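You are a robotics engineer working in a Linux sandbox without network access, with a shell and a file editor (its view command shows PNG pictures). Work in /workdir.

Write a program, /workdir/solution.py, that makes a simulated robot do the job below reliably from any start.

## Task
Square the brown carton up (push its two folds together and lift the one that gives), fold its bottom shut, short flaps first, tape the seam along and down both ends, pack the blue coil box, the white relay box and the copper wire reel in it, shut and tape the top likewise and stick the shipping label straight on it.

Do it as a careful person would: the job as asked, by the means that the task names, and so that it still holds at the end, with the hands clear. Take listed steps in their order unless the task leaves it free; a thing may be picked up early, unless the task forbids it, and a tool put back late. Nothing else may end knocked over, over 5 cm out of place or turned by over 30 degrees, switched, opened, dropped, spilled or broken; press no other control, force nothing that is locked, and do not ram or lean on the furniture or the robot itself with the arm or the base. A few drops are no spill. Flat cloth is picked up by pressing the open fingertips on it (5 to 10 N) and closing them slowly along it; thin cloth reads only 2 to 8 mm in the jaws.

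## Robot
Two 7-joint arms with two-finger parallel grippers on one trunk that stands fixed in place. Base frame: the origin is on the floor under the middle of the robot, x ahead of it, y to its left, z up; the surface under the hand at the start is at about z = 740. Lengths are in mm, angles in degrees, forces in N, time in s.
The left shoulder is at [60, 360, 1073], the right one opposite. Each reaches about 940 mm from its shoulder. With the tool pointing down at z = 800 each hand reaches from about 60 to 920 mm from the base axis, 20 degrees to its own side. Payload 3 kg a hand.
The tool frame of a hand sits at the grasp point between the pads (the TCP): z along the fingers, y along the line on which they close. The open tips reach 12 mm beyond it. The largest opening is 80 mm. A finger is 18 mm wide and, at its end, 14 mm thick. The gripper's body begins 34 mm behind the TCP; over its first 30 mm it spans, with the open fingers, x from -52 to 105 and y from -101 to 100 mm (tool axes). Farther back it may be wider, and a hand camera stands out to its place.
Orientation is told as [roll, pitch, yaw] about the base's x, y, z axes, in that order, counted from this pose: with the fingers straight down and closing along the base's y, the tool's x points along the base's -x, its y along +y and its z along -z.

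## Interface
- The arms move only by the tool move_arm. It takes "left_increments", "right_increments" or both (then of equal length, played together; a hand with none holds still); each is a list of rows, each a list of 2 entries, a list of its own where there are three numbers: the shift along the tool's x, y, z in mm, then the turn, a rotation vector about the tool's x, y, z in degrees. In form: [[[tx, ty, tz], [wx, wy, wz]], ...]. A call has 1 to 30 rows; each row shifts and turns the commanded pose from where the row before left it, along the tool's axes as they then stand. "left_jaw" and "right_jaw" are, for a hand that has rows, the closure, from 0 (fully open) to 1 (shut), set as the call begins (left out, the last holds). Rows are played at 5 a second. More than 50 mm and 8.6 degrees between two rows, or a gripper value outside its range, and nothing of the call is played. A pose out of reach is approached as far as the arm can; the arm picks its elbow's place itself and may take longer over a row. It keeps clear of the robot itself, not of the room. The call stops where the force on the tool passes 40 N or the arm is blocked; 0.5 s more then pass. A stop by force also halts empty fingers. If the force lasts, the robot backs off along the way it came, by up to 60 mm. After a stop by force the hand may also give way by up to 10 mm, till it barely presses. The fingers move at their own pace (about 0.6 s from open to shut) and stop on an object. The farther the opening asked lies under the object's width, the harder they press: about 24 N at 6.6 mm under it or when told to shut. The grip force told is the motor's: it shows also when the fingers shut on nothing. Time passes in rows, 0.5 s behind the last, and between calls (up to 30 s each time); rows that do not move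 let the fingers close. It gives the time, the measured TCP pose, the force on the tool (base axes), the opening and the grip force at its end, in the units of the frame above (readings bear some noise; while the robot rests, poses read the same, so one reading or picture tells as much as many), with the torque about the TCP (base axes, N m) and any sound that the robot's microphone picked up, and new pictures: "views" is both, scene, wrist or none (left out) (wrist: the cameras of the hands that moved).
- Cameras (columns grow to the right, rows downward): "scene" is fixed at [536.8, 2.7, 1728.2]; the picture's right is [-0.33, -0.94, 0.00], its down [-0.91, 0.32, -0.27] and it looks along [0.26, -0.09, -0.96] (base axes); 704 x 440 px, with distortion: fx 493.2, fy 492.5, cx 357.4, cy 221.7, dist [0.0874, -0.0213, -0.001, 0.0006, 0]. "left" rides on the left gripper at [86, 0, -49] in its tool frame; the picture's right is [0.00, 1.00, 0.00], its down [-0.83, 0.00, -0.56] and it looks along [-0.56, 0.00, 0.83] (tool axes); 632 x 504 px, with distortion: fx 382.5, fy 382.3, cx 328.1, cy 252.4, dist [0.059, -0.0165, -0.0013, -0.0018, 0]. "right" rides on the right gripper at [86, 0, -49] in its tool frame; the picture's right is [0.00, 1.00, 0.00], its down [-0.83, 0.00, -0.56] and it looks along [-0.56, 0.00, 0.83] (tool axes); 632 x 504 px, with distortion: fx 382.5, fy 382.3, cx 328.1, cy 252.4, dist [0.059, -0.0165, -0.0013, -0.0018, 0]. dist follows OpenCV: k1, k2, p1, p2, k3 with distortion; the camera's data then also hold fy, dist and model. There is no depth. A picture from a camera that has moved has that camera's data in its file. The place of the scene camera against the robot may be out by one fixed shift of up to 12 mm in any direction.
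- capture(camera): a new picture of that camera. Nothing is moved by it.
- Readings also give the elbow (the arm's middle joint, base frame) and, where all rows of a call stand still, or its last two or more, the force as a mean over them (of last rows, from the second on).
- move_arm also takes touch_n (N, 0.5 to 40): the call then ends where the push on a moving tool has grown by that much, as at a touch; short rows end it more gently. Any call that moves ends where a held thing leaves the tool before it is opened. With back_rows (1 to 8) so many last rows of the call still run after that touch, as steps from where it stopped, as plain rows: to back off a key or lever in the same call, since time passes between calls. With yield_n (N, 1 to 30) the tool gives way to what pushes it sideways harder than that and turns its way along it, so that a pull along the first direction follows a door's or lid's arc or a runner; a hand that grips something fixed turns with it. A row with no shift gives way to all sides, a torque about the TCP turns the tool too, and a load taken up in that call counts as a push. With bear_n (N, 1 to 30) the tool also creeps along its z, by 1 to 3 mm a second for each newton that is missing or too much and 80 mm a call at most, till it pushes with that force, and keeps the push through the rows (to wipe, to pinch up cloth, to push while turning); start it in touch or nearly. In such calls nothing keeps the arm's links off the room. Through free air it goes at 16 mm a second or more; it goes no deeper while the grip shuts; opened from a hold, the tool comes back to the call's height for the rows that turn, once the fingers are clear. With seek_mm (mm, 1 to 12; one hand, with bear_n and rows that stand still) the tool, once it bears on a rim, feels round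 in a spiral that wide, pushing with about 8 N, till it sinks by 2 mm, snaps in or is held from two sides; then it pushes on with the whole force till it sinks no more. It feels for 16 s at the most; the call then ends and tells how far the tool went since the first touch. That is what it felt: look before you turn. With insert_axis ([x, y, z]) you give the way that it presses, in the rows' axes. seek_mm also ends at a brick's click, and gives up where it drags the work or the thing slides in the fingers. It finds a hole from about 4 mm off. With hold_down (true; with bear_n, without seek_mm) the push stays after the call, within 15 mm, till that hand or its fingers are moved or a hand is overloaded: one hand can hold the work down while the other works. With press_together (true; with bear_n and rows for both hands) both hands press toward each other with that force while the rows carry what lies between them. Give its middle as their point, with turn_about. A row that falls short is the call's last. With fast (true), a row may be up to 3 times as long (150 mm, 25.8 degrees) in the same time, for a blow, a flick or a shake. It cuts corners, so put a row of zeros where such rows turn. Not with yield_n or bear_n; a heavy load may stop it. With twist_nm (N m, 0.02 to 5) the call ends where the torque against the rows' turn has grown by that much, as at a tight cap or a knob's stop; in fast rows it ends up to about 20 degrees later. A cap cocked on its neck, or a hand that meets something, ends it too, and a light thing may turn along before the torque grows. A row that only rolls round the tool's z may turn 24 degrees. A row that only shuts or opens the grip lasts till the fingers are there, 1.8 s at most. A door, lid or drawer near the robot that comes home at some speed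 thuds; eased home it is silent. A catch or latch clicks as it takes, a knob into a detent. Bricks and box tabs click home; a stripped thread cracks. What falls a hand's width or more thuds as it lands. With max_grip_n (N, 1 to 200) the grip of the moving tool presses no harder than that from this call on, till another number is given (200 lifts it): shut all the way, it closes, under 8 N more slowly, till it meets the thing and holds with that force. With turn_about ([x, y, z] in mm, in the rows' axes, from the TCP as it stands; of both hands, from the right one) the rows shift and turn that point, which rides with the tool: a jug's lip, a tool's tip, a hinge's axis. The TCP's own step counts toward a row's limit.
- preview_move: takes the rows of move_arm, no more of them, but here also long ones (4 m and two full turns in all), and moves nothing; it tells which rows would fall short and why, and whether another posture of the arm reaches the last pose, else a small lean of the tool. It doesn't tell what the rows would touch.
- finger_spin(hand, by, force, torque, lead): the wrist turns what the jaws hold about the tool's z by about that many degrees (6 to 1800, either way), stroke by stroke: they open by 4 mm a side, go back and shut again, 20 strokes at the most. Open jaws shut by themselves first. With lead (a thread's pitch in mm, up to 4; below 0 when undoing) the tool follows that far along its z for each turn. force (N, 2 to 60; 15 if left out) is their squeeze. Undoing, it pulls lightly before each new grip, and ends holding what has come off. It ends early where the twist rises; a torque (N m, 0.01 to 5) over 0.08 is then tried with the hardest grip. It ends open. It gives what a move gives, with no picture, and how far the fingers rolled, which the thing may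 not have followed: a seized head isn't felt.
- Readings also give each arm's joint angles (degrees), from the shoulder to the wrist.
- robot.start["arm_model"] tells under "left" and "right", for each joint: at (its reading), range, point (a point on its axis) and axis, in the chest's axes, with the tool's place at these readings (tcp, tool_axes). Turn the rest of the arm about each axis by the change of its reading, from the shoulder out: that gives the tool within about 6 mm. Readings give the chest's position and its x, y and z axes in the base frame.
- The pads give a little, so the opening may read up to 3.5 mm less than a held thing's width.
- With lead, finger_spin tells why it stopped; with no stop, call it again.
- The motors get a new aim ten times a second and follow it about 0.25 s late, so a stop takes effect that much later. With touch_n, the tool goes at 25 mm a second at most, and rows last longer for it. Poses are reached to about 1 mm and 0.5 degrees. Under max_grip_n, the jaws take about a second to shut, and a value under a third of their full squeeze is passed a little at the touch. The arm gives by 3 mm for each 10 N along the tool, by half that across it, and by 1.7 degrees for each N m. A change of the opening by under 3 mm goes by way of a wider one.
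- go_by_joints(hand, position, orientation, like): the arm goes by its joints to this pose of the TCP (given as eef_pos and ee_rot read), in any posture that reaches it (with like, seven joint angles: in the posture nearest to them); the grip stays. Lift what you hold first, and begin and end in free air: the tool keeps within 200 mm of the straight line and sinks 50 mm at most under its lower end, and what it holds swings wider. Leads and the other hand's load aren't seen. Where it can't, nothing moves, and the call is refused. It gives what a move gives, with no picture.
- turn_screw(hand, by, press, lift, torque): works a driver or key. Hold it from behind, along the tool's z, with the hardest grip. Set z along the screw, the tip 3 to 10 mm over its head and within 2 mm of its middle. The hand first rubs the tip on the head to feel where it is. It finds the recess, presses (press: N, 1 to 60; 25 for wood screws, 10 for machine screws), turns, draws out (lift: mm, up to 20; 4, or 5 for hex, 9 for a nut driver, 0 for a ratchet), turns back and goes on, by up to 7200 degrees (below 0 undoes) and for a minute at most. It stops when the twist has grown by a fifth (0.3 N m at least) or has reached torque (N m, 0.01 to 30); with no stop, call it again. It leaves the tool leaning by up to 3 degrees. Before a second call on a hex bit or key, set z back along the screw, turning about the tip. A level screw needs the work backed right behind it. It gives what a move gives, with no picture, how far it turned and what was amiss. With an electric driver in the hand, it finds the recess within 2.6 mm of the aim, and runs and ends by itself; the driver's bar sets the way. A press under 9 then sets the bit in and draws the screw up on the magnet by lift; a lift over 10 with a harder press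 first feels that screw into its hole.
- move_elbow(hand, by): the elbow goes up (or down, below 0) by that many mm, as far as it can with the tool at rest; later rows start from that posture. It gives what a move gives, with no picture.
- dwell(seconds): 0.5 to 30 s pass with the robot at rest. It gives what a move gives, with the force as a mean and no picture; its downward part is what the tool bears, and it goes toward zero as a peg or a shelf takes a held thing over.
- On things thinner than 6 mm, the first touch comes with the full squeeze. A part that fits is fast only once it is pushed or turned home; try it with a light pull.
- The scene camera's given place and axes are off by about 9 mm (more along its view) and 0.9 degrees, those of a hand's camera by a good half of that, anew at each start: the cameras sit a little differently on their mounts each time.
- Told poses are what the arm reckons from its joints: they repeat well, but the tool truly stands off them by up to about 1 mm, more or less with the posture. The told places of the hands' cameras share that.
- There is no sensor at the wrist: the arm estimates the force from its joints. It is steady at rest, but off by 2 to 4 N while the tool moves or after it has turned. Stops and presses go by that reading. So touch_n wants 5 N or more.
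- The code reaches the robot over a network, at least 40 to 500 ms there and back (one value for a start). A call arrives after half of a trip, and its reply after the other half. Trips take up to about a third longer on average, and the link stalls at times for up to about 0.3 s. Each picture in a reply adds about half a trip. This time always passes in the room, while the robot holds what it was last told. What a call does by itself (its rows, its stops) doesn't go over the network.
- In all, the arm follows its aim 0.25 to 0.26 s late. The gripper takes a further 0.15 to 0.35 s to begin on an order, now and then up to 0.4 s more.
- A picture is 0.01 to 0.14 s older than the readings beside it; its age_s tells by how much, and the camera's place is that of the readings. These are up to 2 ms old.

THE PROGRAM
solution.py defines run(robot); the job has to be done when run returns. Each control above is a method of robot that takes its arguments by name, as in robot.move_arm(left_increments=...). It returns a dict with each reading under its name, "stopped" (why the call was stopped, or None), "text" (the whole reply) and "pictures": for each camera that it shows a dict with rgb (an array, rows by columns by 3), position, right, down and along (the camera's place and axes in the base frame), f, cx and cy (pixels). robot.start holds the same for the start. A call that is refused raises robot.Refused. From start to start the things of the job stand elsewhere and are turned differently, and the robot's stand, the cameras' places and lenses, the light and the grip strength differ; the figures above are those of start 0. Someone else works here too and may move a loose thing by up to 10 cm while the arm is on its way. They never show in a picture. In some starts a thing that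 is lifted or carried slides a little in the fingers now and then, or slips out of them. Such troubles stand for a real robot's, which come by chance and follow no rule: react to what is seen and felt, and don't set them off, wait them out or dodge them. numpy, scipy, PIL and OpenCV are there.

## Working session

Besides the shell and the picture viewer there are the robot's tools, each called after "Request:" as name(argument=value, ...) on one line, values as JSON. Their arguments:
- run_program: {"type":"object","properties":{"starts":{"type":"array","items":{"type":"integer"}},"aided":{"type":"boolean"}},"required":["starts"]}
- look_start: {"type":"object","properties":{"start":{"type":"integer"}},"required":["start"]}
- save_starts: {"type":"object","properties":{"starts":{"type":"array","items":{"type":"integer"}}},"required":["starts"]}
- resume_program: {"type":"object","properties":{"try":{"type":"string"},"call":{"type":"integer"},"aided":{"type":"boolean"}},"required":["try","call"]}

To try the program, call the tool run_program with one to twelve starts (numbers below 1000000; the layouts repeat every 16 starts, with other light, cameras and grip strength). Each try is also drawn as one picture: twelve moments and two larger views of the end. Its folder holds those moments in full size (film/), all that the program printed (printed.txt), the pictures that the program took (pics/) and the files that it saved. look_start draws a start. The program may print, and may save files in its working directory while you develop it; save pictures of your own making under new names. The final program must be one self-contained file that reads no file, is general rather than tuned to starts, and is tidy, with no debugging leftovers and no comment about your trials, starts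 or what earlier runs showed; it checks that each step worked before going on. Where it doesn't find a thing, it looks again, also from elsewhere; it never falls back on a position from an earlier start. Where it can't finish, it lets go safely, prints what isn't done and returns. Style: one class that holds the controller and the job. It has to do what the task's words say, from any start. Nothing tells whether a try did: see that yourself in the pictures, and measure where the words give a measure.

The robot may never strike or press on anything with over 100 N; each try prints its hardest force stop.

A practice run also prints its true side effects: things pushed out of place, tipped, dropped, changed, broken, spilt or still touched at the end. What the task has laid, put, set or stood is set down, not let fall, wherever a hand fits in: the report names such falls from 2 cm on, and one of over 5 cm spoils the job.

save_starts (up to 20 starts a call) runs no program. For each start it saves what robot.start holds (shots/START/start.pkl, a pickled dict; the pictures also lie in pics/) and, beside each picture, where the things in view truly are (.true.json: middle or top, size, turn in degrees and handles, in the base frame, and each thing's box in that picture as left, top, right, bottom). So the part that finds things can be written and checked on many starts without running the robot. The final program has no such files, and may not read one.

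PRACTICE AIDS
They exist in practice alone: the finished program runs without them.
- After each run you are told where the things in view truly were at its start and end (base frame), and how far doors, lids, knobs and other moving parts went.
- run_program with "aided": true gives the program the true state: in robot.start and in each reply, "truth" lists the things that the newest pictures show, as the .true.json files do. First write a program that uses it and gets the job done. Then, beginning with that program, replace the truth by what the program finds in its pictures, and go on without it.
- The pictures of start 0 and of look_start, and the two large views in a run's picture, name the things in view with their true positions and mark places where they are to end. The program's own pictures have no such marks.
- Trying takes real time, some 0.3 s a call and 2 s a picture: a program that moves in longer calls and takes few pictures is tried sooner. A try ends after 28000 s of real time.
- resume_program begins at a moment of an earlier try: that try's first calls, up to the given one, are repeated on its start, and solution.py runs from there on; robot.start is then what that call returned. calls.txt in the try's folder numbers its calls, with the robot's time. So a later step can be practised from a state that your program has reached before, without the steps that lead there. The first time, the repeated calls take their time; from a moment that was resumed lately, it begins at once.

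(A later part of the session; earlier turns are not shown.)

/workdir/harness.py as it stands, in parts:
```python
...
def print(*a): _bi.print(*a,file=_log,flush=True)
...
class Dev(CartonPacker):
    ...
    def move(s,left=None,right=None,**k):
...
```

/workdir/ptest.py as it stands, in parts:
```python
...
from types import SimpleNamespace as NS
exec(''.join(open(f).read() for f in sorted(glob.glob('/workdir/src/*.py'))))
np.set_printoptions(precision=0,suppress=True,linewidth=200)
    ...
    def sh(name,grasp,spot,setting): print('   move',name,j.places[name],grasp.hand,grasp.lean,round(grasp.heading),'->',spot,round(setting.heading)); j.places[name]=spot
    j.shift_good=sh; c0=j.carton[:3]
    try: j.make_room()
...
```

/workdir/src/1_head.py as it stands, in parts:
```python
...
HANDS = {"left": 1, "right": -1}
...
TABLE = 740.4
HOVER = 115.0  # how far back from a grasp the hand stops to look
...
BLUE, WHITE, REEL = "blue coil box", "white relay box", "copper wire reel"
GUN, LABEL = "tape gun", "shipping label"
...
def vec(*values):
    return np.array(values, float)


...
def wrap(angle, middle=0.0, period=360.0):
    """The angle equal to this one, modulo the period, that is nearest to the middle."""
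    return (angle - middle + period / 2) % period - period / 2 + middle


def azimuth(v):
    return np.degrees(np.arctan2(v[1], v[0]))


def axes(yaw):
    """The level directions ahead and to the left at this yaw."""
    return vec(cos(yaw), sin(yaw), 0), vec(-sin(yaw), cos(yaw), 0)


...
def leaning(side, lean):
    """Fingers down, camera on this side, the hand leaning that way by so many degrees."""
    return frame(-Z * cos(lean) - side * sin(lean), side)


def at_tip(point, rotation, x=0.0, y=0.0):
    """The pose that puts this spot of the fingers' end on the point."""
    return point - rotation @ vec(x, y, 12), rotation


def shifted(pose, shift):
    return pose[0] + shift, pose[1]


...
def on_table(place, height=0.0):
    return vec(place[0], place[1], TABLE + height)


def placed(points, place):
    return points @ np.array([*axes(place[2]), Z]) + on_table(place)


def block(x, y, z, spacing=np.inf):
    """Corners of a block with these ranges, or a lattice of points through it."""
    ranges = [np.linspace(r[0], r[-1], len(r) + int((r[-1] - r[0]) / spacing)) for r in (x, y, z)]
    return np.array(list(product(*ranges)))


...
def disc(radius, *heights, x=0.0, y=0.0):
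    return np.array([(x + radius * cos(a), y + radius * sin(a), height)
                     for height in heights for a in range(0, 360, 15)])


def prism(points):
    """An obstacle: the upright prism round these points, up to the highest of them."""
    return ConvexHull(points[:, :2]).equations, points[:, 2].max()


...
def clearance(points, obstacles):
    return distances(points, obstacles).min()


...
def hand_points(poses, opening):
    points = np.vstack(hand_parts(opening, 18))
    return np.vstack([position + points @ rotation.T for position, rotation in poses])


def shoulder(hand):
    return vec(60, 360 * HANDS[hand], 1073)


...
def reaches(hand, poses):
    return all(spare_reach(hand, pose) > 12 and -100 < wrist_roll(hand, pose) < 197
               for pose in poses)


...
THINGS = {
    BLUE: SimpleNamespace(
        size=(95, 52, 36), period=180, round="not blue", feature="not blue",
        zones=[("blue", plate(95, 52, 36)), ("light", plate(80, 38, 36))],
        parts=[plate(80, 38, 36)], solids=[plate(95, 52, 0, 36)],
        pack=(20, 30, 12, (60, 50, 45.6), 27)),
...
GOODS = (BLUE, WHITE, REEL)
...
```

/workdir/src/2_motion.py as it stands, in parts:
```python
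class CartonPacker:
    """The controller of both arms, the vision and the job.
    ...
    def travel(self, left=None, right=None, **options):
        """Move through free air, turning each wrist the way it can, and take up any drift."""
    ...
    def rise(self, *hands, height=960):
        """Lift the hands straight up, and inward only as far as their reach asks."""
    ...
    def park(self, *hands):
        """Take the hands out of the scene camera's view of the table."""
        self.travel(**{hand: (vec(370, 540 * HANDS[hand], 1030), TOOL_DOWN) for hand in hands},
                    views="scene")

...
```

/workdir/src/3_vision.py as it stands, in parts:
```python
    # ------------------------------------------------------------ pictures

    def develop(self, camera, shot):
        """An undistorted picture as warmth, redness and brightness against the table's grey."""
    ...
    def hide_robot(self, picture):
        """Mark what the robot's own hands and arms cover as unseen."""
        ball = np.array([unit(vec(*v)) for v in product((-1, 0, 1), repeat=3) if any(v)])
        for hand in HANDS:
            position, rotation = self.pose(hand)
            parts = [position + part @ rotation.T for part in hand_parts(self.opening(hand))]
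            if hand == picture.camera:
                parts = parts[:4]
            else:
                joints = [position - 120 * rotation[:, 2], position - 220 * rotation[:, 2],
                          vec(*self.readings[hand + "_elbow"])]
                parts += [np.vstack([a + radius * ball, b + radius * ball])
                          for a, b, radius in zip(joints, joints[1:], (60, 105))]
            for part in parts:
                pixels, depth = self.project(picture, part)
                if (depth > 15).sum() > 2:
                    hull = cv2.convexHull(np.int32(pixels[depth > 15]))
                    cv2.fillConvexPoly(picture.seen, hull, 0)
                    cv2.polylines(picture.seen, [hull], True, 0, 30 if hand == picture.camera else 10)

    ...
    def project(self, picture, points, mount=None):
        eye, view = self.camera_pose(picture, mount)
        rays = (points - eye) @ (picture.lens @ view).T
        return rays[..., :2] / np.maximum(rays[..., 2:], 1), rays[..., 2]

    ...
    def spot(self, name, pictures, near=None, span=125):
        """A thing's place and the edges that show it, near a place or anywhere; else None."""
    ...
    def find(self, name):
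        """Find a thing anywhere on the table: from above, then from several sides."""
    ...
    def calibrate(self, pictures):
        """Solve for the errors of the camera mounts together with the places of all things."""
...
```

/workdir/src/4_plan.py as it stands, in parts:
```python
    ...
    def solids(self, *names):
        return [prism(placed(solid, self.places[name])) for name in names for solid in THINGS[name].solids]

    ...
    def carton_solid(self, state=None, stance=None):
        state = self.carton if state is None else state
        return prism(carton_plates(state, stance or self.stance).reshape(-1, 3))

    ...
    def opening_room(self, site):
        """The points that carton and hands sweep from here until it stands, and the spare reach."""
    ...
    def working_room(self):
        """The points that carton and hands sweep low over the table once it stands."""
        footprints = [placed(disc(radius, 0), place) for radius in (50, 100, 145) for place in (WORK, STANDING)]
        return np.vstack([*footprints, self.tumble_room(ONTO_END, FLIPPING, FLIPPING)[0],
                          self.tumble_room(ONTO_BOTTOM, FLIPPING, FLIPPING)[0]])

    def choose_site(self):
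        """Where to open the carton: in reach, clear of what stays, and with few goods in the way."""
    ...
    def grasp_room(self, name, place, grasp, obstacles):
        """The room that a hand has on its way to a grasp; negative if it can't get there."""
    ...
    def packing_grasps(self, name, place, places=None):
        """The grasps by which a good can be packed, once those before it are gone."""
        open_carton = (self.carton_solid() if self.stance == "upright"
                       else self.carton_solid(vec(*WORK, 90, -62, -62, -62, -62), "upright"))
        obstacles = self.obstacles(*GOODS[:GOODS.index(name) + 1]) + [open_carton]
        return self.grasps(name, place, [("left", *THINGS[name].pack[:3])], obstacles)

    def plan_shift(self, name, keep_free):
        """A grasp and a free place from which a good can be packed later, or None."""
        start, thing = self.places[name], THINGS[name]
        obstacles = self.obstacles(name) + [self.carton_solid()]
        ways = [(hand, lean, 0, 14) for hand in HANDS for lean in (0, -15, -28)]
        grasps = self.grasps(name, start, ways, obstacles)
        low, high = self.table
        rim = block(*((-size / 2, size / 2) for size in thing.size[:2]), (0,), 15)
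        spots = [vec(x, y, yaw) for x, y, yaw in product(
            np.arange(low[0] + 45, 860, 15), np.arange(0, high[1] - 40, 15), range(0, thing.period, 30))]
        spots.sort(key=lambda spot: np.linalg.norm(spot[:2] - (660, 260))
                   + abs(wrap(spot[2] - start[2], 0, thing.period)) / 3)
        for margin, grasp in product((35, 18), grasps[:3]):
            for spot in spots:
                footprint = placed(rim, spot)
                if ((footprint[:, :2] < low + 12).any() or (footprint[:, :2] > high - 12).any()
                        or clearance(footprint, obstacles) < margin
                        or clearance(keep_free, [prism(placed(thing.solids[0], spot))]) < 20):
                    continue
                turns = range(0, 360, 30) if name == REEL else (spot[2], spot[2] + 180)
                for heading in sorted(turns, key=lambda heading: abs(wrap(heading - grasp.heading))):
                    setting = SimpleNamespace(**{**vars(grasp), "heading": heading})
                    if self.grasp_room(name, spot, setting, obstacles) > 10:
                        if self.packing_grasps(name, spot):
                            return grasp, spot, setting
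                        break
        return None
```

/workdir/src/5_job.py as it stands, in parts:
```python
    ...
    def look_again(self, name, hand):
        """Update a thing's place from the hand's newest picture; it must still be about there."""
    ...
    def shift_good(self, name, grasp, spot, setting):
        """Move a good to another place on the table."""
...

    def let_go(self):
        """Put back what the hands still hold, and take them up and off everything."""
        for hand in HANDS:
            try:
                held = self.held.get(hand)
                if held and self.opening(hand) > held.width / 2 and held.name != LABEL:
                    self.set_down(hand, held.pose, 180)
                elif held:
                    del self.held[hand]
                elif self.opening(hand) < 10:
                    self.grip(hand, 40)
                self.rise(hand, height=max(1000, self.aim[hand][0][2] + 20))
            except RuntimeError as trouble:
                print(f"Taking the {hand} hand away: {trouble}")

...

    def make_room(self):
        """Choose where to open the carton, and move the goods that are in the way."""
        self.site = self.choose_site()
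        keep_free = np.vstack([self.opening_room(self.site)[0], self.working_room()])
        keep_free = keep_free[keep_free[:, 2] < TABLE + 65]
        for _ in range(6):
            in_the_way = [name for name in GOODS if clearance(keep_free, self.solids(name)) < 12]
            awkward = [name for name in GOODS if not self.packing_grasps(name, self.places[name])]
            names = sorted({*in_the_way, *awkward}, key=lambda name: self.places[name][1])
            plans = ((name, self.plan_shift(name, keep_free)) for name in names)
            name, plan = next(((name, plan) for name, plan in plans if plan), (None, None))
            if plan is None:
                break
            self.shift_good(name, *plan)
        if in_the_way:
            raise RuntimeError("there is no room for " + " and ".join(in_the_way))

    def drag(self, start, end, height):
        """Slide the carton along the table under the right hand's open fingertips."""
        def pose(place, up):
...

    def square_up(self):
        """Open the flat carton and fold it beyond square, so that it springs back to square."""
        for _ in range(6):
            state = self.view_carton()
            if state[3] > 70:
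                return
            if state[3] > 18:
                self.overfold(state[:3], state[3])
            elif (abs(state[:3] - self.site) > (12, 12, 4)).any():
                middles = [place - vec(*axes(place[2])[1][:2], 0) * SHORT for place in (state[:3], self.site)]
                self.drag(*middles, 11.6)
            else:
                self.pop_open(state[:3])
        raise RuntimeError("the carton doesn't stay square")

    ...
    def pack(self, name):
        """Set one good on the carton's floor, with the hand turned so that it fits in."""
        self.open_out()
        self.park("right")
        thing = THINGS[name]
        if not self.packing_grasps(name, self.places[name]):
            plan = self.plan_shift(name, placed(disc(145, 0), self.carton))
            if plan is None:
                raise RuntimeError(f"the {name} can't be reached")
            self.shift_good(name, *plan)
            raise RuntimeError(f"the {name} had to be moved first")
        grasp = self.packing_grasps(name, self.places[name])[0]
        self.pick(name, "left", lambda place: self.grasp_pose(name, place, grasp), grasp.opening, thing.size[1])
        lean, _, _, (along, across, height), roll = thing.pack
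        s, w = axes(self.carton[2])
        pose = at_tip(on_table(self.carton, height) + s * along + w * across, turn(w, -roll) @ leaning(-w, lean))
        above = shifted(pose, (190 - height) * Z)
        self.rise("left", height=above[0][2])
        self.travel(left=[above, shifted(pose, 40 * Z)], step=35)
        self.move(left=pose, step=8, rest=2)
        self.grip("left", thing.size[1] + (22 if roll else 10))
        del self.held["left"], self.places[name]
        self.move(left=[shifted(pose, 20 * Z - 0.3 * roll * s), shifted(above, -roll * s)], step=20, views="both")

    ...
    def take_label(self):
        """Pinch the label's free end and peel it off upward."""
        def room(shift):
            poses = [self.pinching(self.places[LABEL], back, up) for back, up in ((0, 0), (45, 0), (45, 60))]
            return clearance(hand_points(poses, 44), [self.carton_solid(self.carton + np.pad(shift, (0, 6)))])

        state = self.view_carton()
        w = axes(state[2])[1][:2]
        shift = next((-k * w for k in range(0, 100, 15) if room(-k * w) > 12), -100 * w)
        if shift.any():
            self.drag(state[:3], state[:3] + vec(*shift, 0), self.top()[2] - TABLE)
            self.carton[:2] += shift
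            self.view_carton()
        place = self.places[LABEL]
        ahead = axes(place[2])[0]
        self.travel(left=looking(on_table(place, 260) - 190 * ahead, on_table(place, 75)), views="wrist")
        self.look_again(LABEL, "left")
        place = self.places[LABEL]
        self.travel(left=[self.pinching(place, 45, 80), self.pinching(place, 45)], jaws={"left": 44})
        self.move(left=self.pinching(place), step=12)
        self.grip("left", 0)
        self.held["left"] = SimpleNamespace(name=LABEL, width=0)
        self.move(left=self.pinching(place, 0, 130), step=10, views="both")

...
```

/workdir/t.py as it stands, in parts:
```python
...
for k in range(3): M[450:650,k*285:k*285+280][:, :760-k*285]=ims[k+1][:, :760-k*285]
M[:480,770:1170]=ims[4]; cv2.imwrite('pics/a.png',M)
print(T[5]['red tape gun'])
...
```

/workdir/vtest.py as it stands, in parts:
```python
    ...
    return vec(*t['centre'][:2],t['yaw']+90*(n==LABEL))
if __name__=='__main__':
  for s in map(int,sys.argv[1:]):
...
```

```bash
cd /workdir; for s in 9 0 6 13; do echo "--- $s"; cut -c1-220 runs/049_start$s/log.txt; done
```

```text
--- 9
== 0 find the things call 0 t 0.0 cpu 0
  1   3.0 survey>park l[ 370  541 1030] e0.7 F[ 1  0 -1] w79.9 r[ 370 -540 1029] e1.0 F[-1  1  0] w79.9  PIC
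      carton lying s [ 701 -138    9    2    0    0    0    0] sc0.92 sh0.97 err [ 7.  -2.3  0.4] 
      carton lying s [ 701 -138    9    2    0    0    0    0] sc0.92 sh0.97 err [ 7.  -2.3  0.4] 
  2   4.3 survey>find>park l[ 370  540 1030] e0.5 F[ 1  0 -1] w79.9 r[ 370 -540 1029] e1.1 F[-1  2  0] w79.9  PIC
      spot shipping label ['scene'] [868.7 140.6 -23.2] sc0.90 sh0.84 err [ 4.7 -1.4  0.8] 
  3   5.9 survey>find>park l[ 370  540 1030] e0.5 F[ 1  0 -1] w79.9 r[ 370 -540 1029] e1.1 F[-1  1  0] w79.9  PIC
      spot tape gun ['scene'] [ 729.2 -518.5   -7. ] sc0.81 sh0.91 err None 
  4   7.7 survey>find>park l[ 370  540 1030] e0.5 F[ 1  0 -1] w79.9 r[ 370 -540 1029] e1.1 F[-1  1  0] w79.9  PIC
      spot blue coil box ['scene'] [729.2  57.7  60. ] sc0.76 sh0.80 err [ 5.2 -2.3 -0. ] 
  5   8.9 survey>find>park l[ 370  540 1030] e0.5 F[ 2  0 -1] w79.9 r[ 370 -540 1029] e1.1 F[-1  1  0] w79.9  PIC
      spot white relay box ['scene'] [672.1 255.5 -38.5] sc0.66 sh0.81 err [ 4.1 -3.5  0.5] 
  6  10.1 survey>find>park l[ 370  540 1030] e0.5 F[ 2  0 -1] w79.9 r[ 370 -540 1029] e1.1 F[-1  0  0] w79.9  PIC
      spot copper wire reel ['scene'] [766.3 209.1   0. ] sc0.77 sh0.83 err [ 4.3 -2.9  0. ] 
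  7  13.5 survey l[ 560  127 1000] e0.8 F[2 2 0] w79.9 r[ 560 -213 1000] e0.3 F[-2  0  0] w79.9  PIC
  8  16.6 survey l[ 660  117 1000] e0.7 F[-1  0 -2] w79.9 r[ 690 -404  999] e1.4 F[1 3 1] w79.9  PIC
  9  20.8 survey l[ 560  267 1000] e0.8 F[-2  1 -1] w79.9 r[ 620 -114 1000] e0.8 F[-2 -1 -1] w79.9  PIC
      mounts {'scene': array([ 0.7,  0.6, -1.6,  0.3, -0.1, -0.2]), 'left': array([ -0.9,   1.9, -10.4,   0.3,   0.2,  -0.3]), 'right': array([ 2.2,  2.4, -4.4,  0.2, -0.1,  0.7])}
== -1 take the hands away call 9 t 20.8 cpu 17
 10  38.3 park l[ 370  540 1030] e0.5 F[ 1  1 -1] w79.9 r[ 370 -541 1030] e0.8 F[-1  1  0] w79.9  PIC
Not done: make room; square the carton up; stand it up; shut and tape the bottom; turn it over; pack the blue coil box; pack the white relay box; pack the copper wire reel; shut and tape the top; stick the label on
--- 0
== 0 find the things call 0 t 0.0 cpu 0
  1   2.9 survey>park l[ 369  540 1031] e1.3 F[2 0 0] w80.1 r[ 370 -540 1030] e0.6 F[ 1 -1  2] w80.1  PIC
      carton lying s [ 735 -108    0    1    0    0    0    0] sc0.91 sh0.97 err [-5.1 12.1 -0.2] 
      carton lying s [ 735 -108    0    1    0    0    0    0] sc0.93 sh0.97 err [-5.2 12.2 -0.2] 
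  2   4.6 survey>find>park l[ 369  540 1031] e1.0 F[1 1 0] w80.1 r[ 370 -540 1030] e0.3 F[ 1 -1  3] w80.1  PIC
      spot shipping label ['scene'] [838.5 196.7  -0.2] sc0.90 sh0.86 err [-4.5 11.7 -0.2] 
  3   6.5 survey>find>park l[ 369  540 1031] e1.0 F[1 1 0] w80.1 r[ 370 -540 1030] e0.3 F[ 1 -1  3] w80.1  PIC
      spot tape gun ['scene'] [ 723.7 -498.3   10.4] sc0.80 sh0.89 err None 
  4   8.6 survey>find>park l[ 369  540 1031] e1.0 F[1 1 0] w80.1 r[ 370 -540 1030] e0.3 F[ 0 -1  3] w80.1  PIC
      spot blue coil box ['scene'] [607.4  43.4  -1.8] sc0.81 sh0.81 err [-5.6 11.4  0.2] 
  5  10.1 survey>find>park l[ 369  540 1031] e1.0 F[1 1 0] w80.1 r[ 370 -540 1030] e0.3 F[ 0 -1  3] w80.1  PIC
      spot white relay box ['scene'] [873.3  51.6  84.9] sc0.63 sh0.80 err [-5.7 11.6 -0.1] 
  6  11.6 survey>find>park l[ 369  540 1031] e1.0 F[1 1 0] w80.1 r[ 370 -540 1030] e0.3 F[ 0 -1  3] w80.1  PIC
      spot copper wire reel ['scene'] [659.6 252.1  -0. ] sc0.70 sh0.83 err [-5.4 12.1 -0. ] 
  7  15.1 survey l[ 560  157 1001] e0.7 F[0 2 1] w80.1 r[ 561 -183 1000] e0.9 F[-1 -1  1] w80.1  PIC
  8  18.6 survey l[ 660  148 1001] e0.8 F[0 1 0] w80.1 r[ 690 -374 1000] e0.8 F[ 3 -5  2] w80.1  PIC
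  9  23.4 survey l[ 560  297 1001] e1.4 F[1 2 1] w80.1 r[ 620  -83 1000] e0.6 F[0 1 1] w80.1  PIC
      mounts {'scene': array([ 4.1, -4.2,  2.3, -0.3, -0.4,  0. ]), 'left': array([ 3.8,  2.9,  1.6,  0. , -0. , -0.2]), 'right': array([ 0.7,  1.4, -3.1,  0.3, -0.6,  0.5])}
== -1 take the hands away call 9 t 23.4 cpu 16
 10  41.0 park l[ 369  540 1030] e0.6 F[2 1 1] w80.1 r[ 370 -541 1029] e0.8 F[ 1 -1  1] w80.1  PIC
Not done: make room; square the carton up; stand it up; shut and tape the bottom; turn it over; pack the blue coil box; pack the white relay box; pack the copper wire reel; shut and tape the top; stick the label on
--- 6
== 0 find the things call 0 t 0.0 cpu 0
  1   3.1 survey>park l[ 370  540 1030] e0.6 F[ 0 -3  1] w80.1 r[ 369 -540 1030] e1.1 F[ 0  0 -1] w80.1  PIC
      carton lying s [ 739 -201   16    2    0    0    0    0] sc0.90 sh0.97 err [ 4.1  5.5 -1.5] 
      carton lying s [ 739 -200   17    2    0    0    0    0] sc0.92 sh0.97 err [ 4.1  5.5 -1.5] 
  2   4.7 survey>find>park l[ 370  540 1030] e0.7 F[ 0 -3  0] w80.1 r[ 369 -540 1030] e1.0 F[ 0  0 -1] w80.1  PIC
      spot shipping label ['scene'] [788.6  12.   -3.7] sc0.86 sh0.83 err [ 9.6  3.  -1.7] 
  3   6.5 survey>find>park l[ 370  540 1030] e0.7 F[ 0 -3  0] w80.1 r[ 369 -540 1030] e1.0 F[ 1  0 -1] w80.1  PIC
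      spot tape gun ['scene'] [ 737.  -599.9   15.1] sc0.73 sh0.88 err None 
  4   8.3 survey>find>park l[ 370  540 1030] e0.7 F[ 0 -3  0] w80.1 r[ 369 -540 1030] e1.0 F[ 1  0 -1] w80.1  PIC
      spot blue coil box ['scene'] [765.4 143.   11.8] sc0.71 sh0.76 err [13.4  5.  -1.2] 
  5   9.8 survey>find>park l[ 370  540 1030] e0.7 F[ 0 -3  0] w80.1 r[ 369 -540 1030] e1.0 F[ 0  0 -1] w80.1  PIC
      spot white relay box ['scene'] [687.2 282.8 -44.9] sc0.51 sh0.76 err [17.2  7.8 -1.9] 
  6  11.2 survey>find>park l[ 370  540 1030] e0.7 F[-1 -3  0] w80.1 r[ 369 -540 1030] e1.0 F[ 0  0 -1] w80.1  PIC
      spot copper wire reel ['scene'] [640.2  77.4  -0. ] sc0.88 sh0.83 err [10.2  8.4 -0. ] 
  7  15.3 survey l[ 559   63 1000] e1.4 F[-1 -1  0] w80.1 r[ 559 -276 1000] e1.1 F[1 1 0] w80.1  PIC
  8  18.7 survey l[ 660   53 1000] e1.3 F[-3 -3 -1] w80.1 r[ 689 -467 1000] e1.6 F[ 0 -1  0] w80.1  PIC
  9  23.3 survey l[ 560  204 1000] e0.6 F[-2 -2  1] w80.1 r[ 619 -177 1000] e1.9 F[-1  1 -1] w80.1  PIC
      mounts {'scene': array([ 4. ,  1.2,  4.2, -0.2, -0.2,  1.6]), 'left': array([ 0.3, -1.1, -4.1,  0.3,  0.3, -0.1]), 'right': array([  1.4,  -4.3, -14.6,   0. ,  -0.3,   0. ])}
== -1 take the hands away call 9 t 23.3 cpu 16
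 10  40.0 park l[ 370  539 1030] e1.1 F[-1  0  0] w80.1 r[ 369 -541 1030] e1.4 F[0 0 0] w80.1  PIC
Not done: make room; square the carton up; stand it up; shut and tape the bottom; turn it over; pack the blue coil box; pack the white relay box; pack the copper wire reel; shut and tape the top; stick the label on
--- 13
== 0 find the things call 0 t 0.0 cpu 0
  1   3.2 survey>park l[ 369  539 1030] e1.0 F[-2  1 -1] w80.1 r[ 371 -540 1030] e0.7 F[0 2 1] w80.1  PIC
      carton lying s [ 713 -212   12    9    0    0    0    0] sc0.80 sh0.82 err [14.2  2.2 -1.3] bbf=0 rbf=0
      carton lying s [ 713 -212   12    9    0    0    0    0] sc0.89 sh0.81 err [14.2  2.  -1.2] bbf=0 rbf=0
  2   4.4 survey>find>park l[ 370  539 1030] e1.0 F[-2  0 -1] w80.1 r[ 371 -540 1030] e0.7 F[0 2 1] w80.1  PIC
      spot shipping label ['scene'] [796.8 113.   18.1] sc0.88 sh0.84 err [18.8 13.   0.1] 
  3   5.9 survey>find>park l[ 370  539 1030] e1.0 F[-2  1 -1] w80.1 r[ 371 -540 1030] e0.7 F[0 2 1] w80.1  PIC
      spot tape gun ['scene'] [ 829.5 -578.1   10.2] sc0.87 sh0.80 err None 
  4   7.6 survey>find>park l[ 370  539 1030] e1.0 F[-1  1 -2] w80.1 r[ 371 -540 1030] e0.7 F[0 2 1] w80.1  PIC
      spot blue coil box ['scene'] [ 938.1 -166.7   25.6] sc0.69 sh0.78 err [20.1  5.3 -0.4] 
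  5   8.7 survey>find>park l[ 370  539 1030] e1.0 F[-1  1 -2] w80.1 r[ 371 -540 1030] e0.7 F[0 2 1] w80.1  PIC
      spot white relay box ['scene'] [697.3 164.2  84.4] sc0.69 sh0.80 err [18.3 14.2 -0.6] 
  6   9.9 survey>find>park l[ 370  539 1030] e1.0 F[-1  0 -1] w80.1 r[ 371 -540 1030] e0.7 F[0 2 1] w80.1  PIC
      spot copper wire reel ['scene'] [798.4 -36.5  -0. ] sc0.86 sh0.83 err [18.4  9.5 -0. ] 
  7  13.6 survey l[ 560   52 1001] e1.3 F[ 0  1 -1] w80.1 r[ 560 -286 1001] e1.1 F[-1  0 -1] w80.1  PIC
  8  16.6 survey l[ 660   42 1001] e1.9 F[-2  1  2] w80.1 r[ 691 -476 1000] e1.2 F[-2  4  1] w80.1  PIC
  9  20.7 survey l[ 561  192 1002] e1.9 F[-2  2  2] w80.1 r[ 621 -186 1001] e1.4 F[-1 -2  0] w80.1  PIC
      mounts {'scene': array([ 0.1,  6.3, 17. ,  0.6,  0.3,  0.6]), 'left': array([-1.5,  3.2, -4.9, -0.3,  0. , -0.2]), 'right': array([ 4.7, -4.9, -6.8, -0.3, -0. ,  0.5])}
== -1 take the hands away call 9 t 20.7 cpu 18
 10  38.7 park l[ 370  539 1030] e1.3 F[ 0  0 -1] w80.1 r[ 371 -540 1031] e1.2 F[ 0 -1  3] w80.1  PIC
Not done: make room; square the carton up; stand it up; shut and tape the bottom; turn it over; pack the blue coil box; pack the white relay box; pack the copper wire reel; shut and tape the top; stick the label on
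```

```bash
cd /workdir; cat > rec.py <<'E'
import sys,pickle,glob,time,numpy as np,json
from types import SimpleNamespace as NS
exec(''.join(open(f).read() for f in sorted(glob.glob('/workdir/src/*.py'))))
np.set_printoptions(precision=1,suppress=True,linewidth=200)
def raw(run,n):
    d=pickle.load(open('/workdir/runs/%s/rec/%03d.pkl'%(run,n),'rb'))
    for p in d['pictures'].values(): p['rgb']=cv2.imdecode(p['rgb'],1)[:,:,::-1].copy()
    return d
def load(run,n,j=None):
    d=raw(run,n)
    if j is None:
        j=CartonPacker(NS(start=d['readings'])); vars(j).update(d['state'])
    j.readings=d['readings']; j.pictures={c:j.develop(c,p) for c,p in d['pictures'].items()}
    for c,p in d['pictures'].items():
        P=j.pictures[c]; P.rgb=cv2.undistort(p['rgb'],P.lens,vec(*p['dist']))
    j.truth={t['name']:t for t in d['truth']}
    return j
def recs(run): return sorted(int(f[-7:-4]) for f in glob.glob('/workdir/runs/%s/rec/*.pkl'%run))
def draw(j,P,parts=(),scale=1,col=(0,255,0),im=None):
    if im is None: im=cv2.resize(P.rgb[:,:,::-1].copy(),None,fx=scale,fy=scale,interpolation=cv2.INTER_CUBIC)
    for part in parts:
        px,d=j.project(P,np.array(part))
        if d.min()>15: cv2.polylines(im,[cv2.convexHull(np.int32(((px+.5)*scale-.5)*16))],True,col,1,cv2.LINE_AA,4)
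    return im
def sheet(ims,cols,out='pics/a.png'):
    h=max(i.shape[0] for i in ims); w=max(i.shape[1] for i in ims); rows=-(-len(ims)//cols)
    M=np.zeros((h*rows,w*cols,3),np.uint8)
    for k,i in enumerate(ims): M[k//cols*h:k//cols*h+i.shape[0],k%cols*w:k%cols*w+i.shape[1]]=i
    cv2.imwrite(out,M)
if __name__=='__main__':  # rec.py run cols scale n[:cams] ...
    run=sys.argv[1]; ims=[]; sc=float(sys.argv[3])
    for a in sys.argv[4:]:
        n,_,cams=a.partition(':'); d=raw(run,int(n))
        for c,p in d['pictures'].items():
            if not cams or c[0] in cams:
                im=cv2.resize(p['rgb'][:,:,::-1],None,fx=sc,fy=sc,interpolation=cv2.INTER_AREA if sc<1 else cv2.INTER_CUBIC)
                if c!='scene': im=im[::-1,::-1].copy()
                cv2.putText(im,n+c[0],(3,14),0,.5,(0,255,255),1); ims.append(im)
    sheet(ims,int(sys.argv[2]))
E
cat > ctest.py <<'E'
from rec import *
for run in sys.argv[1:]:
    j=load(run,6); pics=[j.pictures['scene']]; T=dict(j.truth)
    j.places[REEL]=j.spot(REEL,pics).place
    for n in (7,8,9): load(run,n,j); pics+=j.pictures.values(); T.update(j.truth)
    t0=time.time(); j.calibrate(pics); print(run,'%.1fs'%(time.time()-t0),*j.mounts.values())
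    for n in (*GOODS,LABEL):
        t=T[n]; e=j.places[n]-vec(*t['centre'][:2],t['yaw']+90*(n==LABEL)); e[2]=wrap(e[2],0,THINGS[n].period); print('  ',n[:5],e,end='')
    t=T['brown carton']; print(' carton',j.carton[:3]-vec(*t['centre'][:2],t['yaw']+90))
    t=T.get('red tape gun')
    if t: a=axes(j.places[GUN][2]); d=vec(*t['centre'])-on_table(j.places[GUN]); print('   gun',vec(d@a[0],d@a[1]),j.places[GUN][2]-t['yaw'],{k:v for k,v in t.items() if 'hand' in k})
E
python3 ctest.py 049_start9 049_start0 049_start6 049_start13; python3 rec.py 049_start6 3 0.7 7 8 9
```

```text
049_start9 14.1s [ 0.7  0.6 -1.6  0.3 -0.1 -0.2] [ -0.9   1.9 -10.5   0.3   0.2  -0.3] [ 2.2  2.4 -4.4  0.2 -0.1  0.7]
   blue  [-0.6 -1.3 -0.3]   white [-0.7 -1.4  0.1]   coppe [-0.9 -1.8  0. ]   shipp [-1.1 -0.7  0.6] carton [ 0.5 -1.   0.1]
   gun [35.4 14.1] 1.4112233164541177 {'handles': [[663.0, -511.0, 769.0]]}
049_start0 12.6s [ 4.1 -4.2  2.3 -0.3 -0.4  0. ] [ 3.9  2.9  1.6  0.  -0.  -0.2] [ 0.8  1.4 -3.1  0.3 -0.6  0.5]
   blue  [ 1.  -1.2  0.1]   white [ 0.7 -1.6  0.2]   coppe [ 0.3 -0.9 -0. ]   shipp [ 1.2 -1.9 -0.2] carton [ 1.1 -1.4 -0.3]
   gun [37.2 15.4] 0.9683456028465631 {'handles': [[675.0, -524.0, 769.0]]}
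049_start6 12.4s [ 4.   1.3  4.2 -0.2 -0.2  1.6] [ 0.3 -1.1 -4.1  0.3  0.3 -0.1] [  1.4  -4.3 -14.6   0.   -0.3   0. ]
   blue  [-0.1 -0.2  0.2]   white [-0.3 -1.3  0.4]   coppe [-0. -0. -0.]   shipp [-0.6 -0.3  0.1] carton [ 0.7 -0.3  0.2]
   gun [38.3 13.2] 1.2790044771868914 {'handles': [[694.0, -626.0, 769.0]]}
049_start13 12.9s [ 0.1  6.2 16.9  0.6  0.3  0.6] [-1.5  3.2 -4.9 -0.3  0.  -0.2] [ 4.7 -4.9 -6.8 -0.3 -0.   0.5]
   blue  [-1.9 -0.7  0.3]   white [-1.3 -1.2  0. ]   coppe [-2.2 -0.2  0. ]   shipp [-2.  -1.6  0.1] carton [-0.5 -1.1  0.5]
   gun [37.9 14.2] 3.7908386646377235 {'handles': [[759.0, -587.0, 769.0]]}
```

View /workdir/pics/a.png

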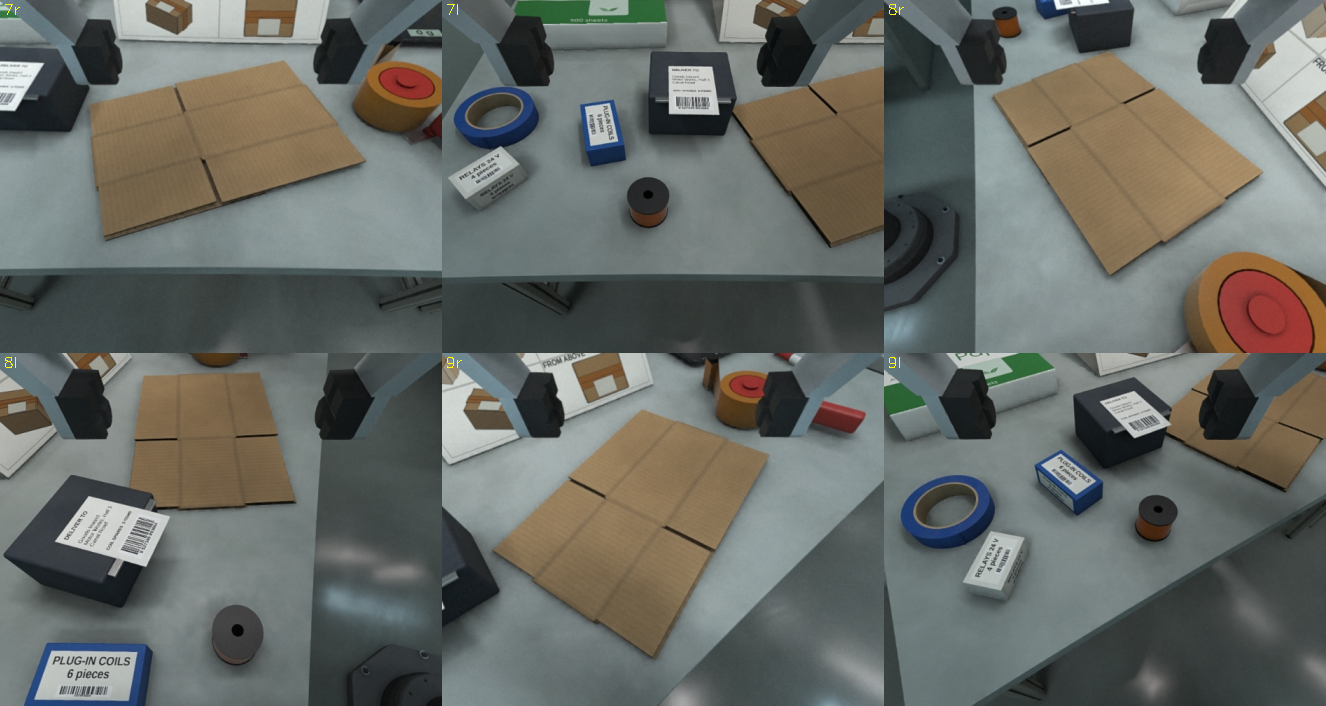

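```bash
cd /workdir
python3 - <<'E'
import re
p='/workdir/src/4_plan.py'; s=open(p).read()
i=s.index('    def plan_shift')
s=s[:i]+'''    def moving_grasps(self, name, place, hands=HANDS):
        """The grasps by which a good can be moved about."""
        near_end = max(0, THINGS[name].size[0] / 2 - 20) * (name != REEL)
        ways = [(hand, lean, shift, 14) for hand in hands
                for lean, shift in ((0, 0), (-15, 0), (-30, 0), (-35, -near_end))]
        return self.grasps(name, place, ways, self.obstacles(name) + [self.carton_solid()])

    def free_room(self, name, places):
        """How far a good at these places keeps from all else; negative if off the table."""
        outline = block(*((-size / 2, size / 2) for size in THINGS[name].size[:2]), (0,), 15)
        points = np.vstack([placed(outline, place) for place in places])
        if (points[:, :2] < self.table[0] + 12).any() or (points[:, :2] > self.table[1] - 12).any():
            return -1.0
        return clearance(points, self.obstacles(name) + [self.carton_solid()])

    def plan_shift(self, name, keep_free):
        """A grasp, a spot and the grasp there that bring a good on toward packing, or None.

        The spot is out of the way and fit for packing, or else one where the left hand takes over.
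        """
        start, thing = self.places[name], THINGS[name]
        grasps = self.moving_grasps(name, start)
        obstacles = self.obstacles(name) + [self.carton_solid()]
        spots = [vec(*spot) for spot in product(range(600, 860, 15), range(-60, 480, 15),
                                                range(0, thing.period, 30))]
        spots.sort(key=lambda spot: np.linalg.norm(spot[:2] - (660, 260))
                   + abs(wrap(spot[2] - start[2], 0, thing.period)) / 3)
        spots = [(spot, self.free_room(name, [spot])) for spot in spots if grasps]

        def for_good(spot):
            return (clearance(keep_free, [prism(placed(thing.solids[0], spot))]) > 20
                    and self.packing_grasps(name, spot))

        def for_now(spot):
            return (all(grasp.hand == "right" for grasp in grasps)
                    and self.moving_grasps(name, spot, ["left"]))

        for suits, margin in product((for_good, for_now), (35, 18)):
            for spot, grasp in product((spot for spot, room in spots if room > margin), grasps[:4]):
                turns = range(0, 360, 30) if name == REEL else (spot[2], spot[2] + 180)
                settings = (SimpleNamespace(**{**vars(grasp), "heading": heading}) for heading
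                            in sorted(turns, key=lambda heading: abs(wrap(heading - grasp.heading))))
                setting = next((setting for setting in settings
                                if self.grasp_room(name, spot, setting, obstacles) > 10), None)
                if setting and suits(spot):
                    return grasp, spot, setting
        return None

    def nudging(self, name, place, hand, lean):
        """Shut fingertips on top of a good, pointing away from the shoulder."""
        ahead = axes(azimuth(on_table(place) - shoulder(hand)))[0]
        return at_tip(on_table(place, THINGS[name].size[2]), leaning(-ahead, -lean), x=-9 * (lean > 0))

    def plan_nudge(self, name):
        """A hand, its lean and a near place to slide a good to, where it can be gripped; or None."""
        start = self.places[name]
        obstacles = self.obstacles(name) + [self.carton_solid()]
        least = min(8, self.free_room(name, [start]) - 2)
        for distance, (hand, lean), heading in product(
                (40, 60, 80, 110), product(HANDS, (0, 20, 40)), range(0, 360, 20)):
            way = [start + axes(heading)[0] * distance * share for share in (0, 0.25, 0.5, 0.75, 1)]
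            poses = [self.nudging(name, place, hand, lean) for place in way[::2]]
            if (reaches(hand, poses) and self.free_room(name, way) > least
                    and clearance(hand_points(poses, 0), obstacles) > 3
                    and self.moving_grasps(name, way[3]) and self.moving_grasps(name, way[4])):
                return hand, lean, way[4]
        return None

'''
open(p,'w').write(s)
p='/workdir/src/5_job.py'; s=open(p).read()
i=s.index('    def make_room'); k=s.index('    def square_up')
s=s[:i]+'''    def make_room(self):
        """Choose where to open the carton, and move the goods that are in the way."""
        self.site = self.choose_site()
        keep_free = np.vstack([self.opening_room(self.site)[0], self.working_room()])
        keep_free = keep_free[keep_free[:, 2] < TABLE + 65]
        for _ in range(9):
            in_the_way = [name for name in GOODS if clearance(keep_free, self.solids(name)) < 12]
            awkward = [name for name in GOODS if not self.packing_grasps(name, self.places[name])]
            if not self.move_one({*in_the_way, *awkward}, keep_free):
                break
        if in_the_way:
            raise RuntimeError("there is no room for " + " and ".join(in_the_way))

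    def drag_carton(self, start, end, height):
        """Slide the carton along the table under the right hand's open fingertips."""
        self.drag("right", *(at_tip(on_table(place, height), leaning(-axes(place[2])[0], 0))
                             for place in (start, end)), 80, 7)

'''+s[k:]
s=s.replace("self.drag(*middles, 11.6)","self.drag_carton(*middles, 11.6)").replace("self.drag(state[:3], state[:3] +","self.drag_carton(state[:3], state[:3] +")
s=s.replace('''    def let_go(self):''','''    def drag(self, hand, start, end, opening, press):
        """Press the fingertips on a thing, by so many mm, and slide it along the table."""
        self.travel(**{hand: [shifted(start, 130 * Z - 30 * start[1][:, 2]), shifted(start, 25 * Z)]},
                    jaws={hand: opening})
        self.move(**{hand: shifted(start, -press * Z)}, step=8, rest=1)
        self.move(**{hand: shifted(end, -press * Z)}, step=12, degrees=3, rest=1)
        self.move(**{hand: [shifted(end, 30 * Z), shifted(end, 130 * Z - 30 * end[1][:, 2])]})

    def nudge_good(self, name, hand, lean, spot):
        """Slide a good that can't be gripped where it stands."""
        self.park("left" if hand == "right" else "right")
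        pose = self.nudging(name, self.places[name], hand, lean)
        self.travel(**{hand: shifted(pose, 60 * Z - HOVER * pose[1][:, 2])}, jaws={hand: 80}, views="wrist")
        self.look_again(name, hand)
        self.drag(hand, *(self.nudging(name, place, hand, lean) for place in (self.places[name], spot)), 4, 4)
        self.places[name] = spot
        self.rise(hand)
        self.find(name)

    def move_one(self, names, keep_free):
        """Bring one of these goods a step toward a better place; False if there is no way."""
        names = sorted(names, key=lambda name: self.places[name][1])
        for name in names:
            if plan := self.plan_shift(name, keep_free):
                self.shift_good(name, *plan)
                return True
        for name in names:
            if plan := not self.moving_grasps(name, self.places[name]) and self.plan_nudge(name):
                self.nudge_good(name, *plan)
                return True
        return False

    def let_go(self):''')
s=s.replace('''        if not self.packing_grasps(name, self.places[name]):
            plan = self.plan_shift(name, placed(disc(145, 0), self.carton))
            if plan is None:
                raise RuntimeError(f"the {name} can't be reached")
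            self.shift_good(name, *plan)
            raise RuntimeError(f"the {name} had to be moved first")
''','''        for moves in range(5):
            if self.packing_grasps(name, self.places[name]):
                break
            if moves == 4 or not self.move_one([name], placed(disc(145, 0), self.carton)):
                raise RuntimeError(f"the {name} can't be reached")
''')
open(p,'w').write(s)
p='/workdir/ptest.py'; s=open(p).read()
s=s.replace("    j.shift_good=sh;","    def nu(name,hand,lean,spot): print('   nudge',name,j.places[name],hand,lean,'->',spot); j.places[name]=spot\n    j.nudge_good=nu; j.shift_good=sh;")
s=s[:s.index("            if '-v'")]
open(p,'w').write(s)
E
python3 --version; (python3 ptest.py 0 1 2 3 4 5 6 7 > /tmp/pa.txt 2>&1 &  python3 ptest.py 8 9 10 11 12 13 14 15 > /tmp/pb.txt 2>&1; wait); cat /tmp/pa.txt /tmp/pb.txt | sed 's/ coil box//;s/ relay box//;s/copper wire //'
```

```text
Python 3.13.15
   move blue [613.  32.  -2.] left 0 -2 -> [630. 330.   0.] 0
0 [ 740. -120.    0.] site [ 640. -120.    0.] room 21 spare 40 work 53 [2, 0, 8] 3.5s
     no pack white [879.  40. -95.] label [843. 185.   0.] table y 480.0
   move blue [679. -17. 115.] left 0 115 -> [660. 255. 120.] 120
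   move reel [811.  -6. 145.] left -15 150 -> [630. 375.   0.] 150
   move white [628. 133.  42.] left -15 42 -> [600. 180.  90.] 270
1 [ 726. -207.    1.] site [ 640. -160.   16.] room 35 spare 40 work 50 [1, 1, 10] 13.3s
   move blue [677.  31. 150.] left 0 330 -> [645. 285.   0.] 0
2 [ 723. -187.    2.] site [ 680. -200.    8.] room 14 spare 40 work 25 [1, 1, 2] 2.9s
   move blue [718. -38. -81.] left 0 99 -> [645. 330.   0.] 180
   move white [ 611.    3. -130.] left 0 50 -> [705. 165.   0.] 0
3 [ 740. -220.    0.] site [ 680. -160.    8.] room 14 spare 40 work 30 [1, 1, 8] 14.9s
   move white [ 737. -101.  116.] right -30 296 -> [615. 270.   0.] 180
   FAIL there is no room for blue
4 [ 740. -270.    0.] site [ 680. -200.    8.] room 12 spare 40 work 20 [0, 2, 5] 27.5s
     no pack blue [662.  25. 101.] label [843.  35.   0.] table y 330.0
   move blue [ 705.  -53. -149.] left 0 31 -> [705. 150.  30.] 30
   move reel [ 701.   53. -165.] left 0 330 -> [810. 150.   0.] 300
5 [ 799. -300.   -5.] site [ 660. -200.    8.] room 23 spare 40 work 10 [1, 1, 2] 5.2s
   move reel [630.  69. 102.] left 0 30 -> [615. 195.   0.] 30
   nudge blue [ 752.  138. -167.] left 0 -> [ 714.  152. -167.]
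   move blue [ 714.  152. -167.] right -30 -167 -> [645. 105.  30.] 210
   move blue [645. 105.  30.] left 0 30 -> [735. 165.  60.] 60
6 [ 735. -206.   18.] site [ 640. -200.   16.] room 0 spare 40 work -30 [1, 2, 8] 7.2s
   move white [638.  22.  57.] left 0 57 -> [645. 255.  60.] 60
   move blue [750.  56.  56.] left 0 56 -> [645. 375.   0.] 0
7 [ 755. -190.   -1.] site [ 680. -160.    8.] room 26 spare 40 work 43 [1, 1, 4] 5.5s
   move blue [688. -14.  74.] left 0 74 -> [660. 255.  60.] 60
   move reel [805.  26.  61.] right -15 210 -> [615. 165.   0.] 210
   move blue [660. 255.  60.] left 0 60 -> [660. 270.  30.] 30
   nudge white [717.  99. 113.] left 0 -> [686. 125. 113.]
   move white [686. 125. 113.] left 0 113 -> [615. 360. 120.] 120
8 [ 708. -200.    6.] site [ 660. -160.    8.] room 26 spare 40 work 44 [1, 2, 6] 11.7s
   move blue [ 724.   60. -120.] left 0 60 -> [645. 375.   0.] 0
9 [ 694. -136.    9.] site [ 680. -100.    8.] room 21 spare 40 work 44 [1, 1, 4] 3.1s
   move blue [664. 168. -26.] left 0 -26 -> [810. 255. 120.] 300
10 [712. -24.   9.] site [640.   0.  16.] room 15 spare 40 work 34 [1, 1, 7] 3.5s
   move blue [650. 156.  42.] left 0 42 -> [705. 255.  30.] 30
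11 [669. -51.  13.] site [640. -20.   8.] room 21 spare 40 work 44 [1, 1, 8] 4.1s
   move blue [ 676.  106. -125.] left 0 55 -> [660. 255.  60.] 60
   nudge white [779. 104.  92.] left 0 -> [723. 125.  92.]
   move white [723. 125.  92.] left 0 92 -> [750. 210.  90.] 90
12 [ 740. -111.   -7.] site [ 640. -100.    0.] room 20 spare 40 work 46 [1, 2, 2] 7.8s
   move reel [780. -46. -55.] left -15 120 -> [660. 255.   0.] 120
   nudge white [679. 150.  85.] left 0 -> [604. 177.  85.]
   move white [604. 177.  85.] left 0 85 -> [600. 165.  90.] 90
13 [ 699. -214.   13.] site [ 660. -180.    8.] room 7 spare 40 work 18 [0, 1, 8] 5.5s
     no pack blue [ 918. -172.   26.] label [778. 100.  18.] table y 380.0
   move blue [ 715.   79. -171.] left 0 9 -> [660. 375.   0.] 0
14 [ 723. -142.    7.] site [ 680. -100.    8.] room 27 spare 40 work 45 [2, 2, 1] 5.1s
   move white [665. -39.  10.] left 0 10 -> [630. 285.   0.] 0
   move blue [ 698.   84. -157.] left 0 23 -> [645. 390.   0.] 0
15 [ 678. -210.    3.] site [ 640. -180.    8.] room 7 spare 40 work 27 [1, 2, 6] 8.5s
```

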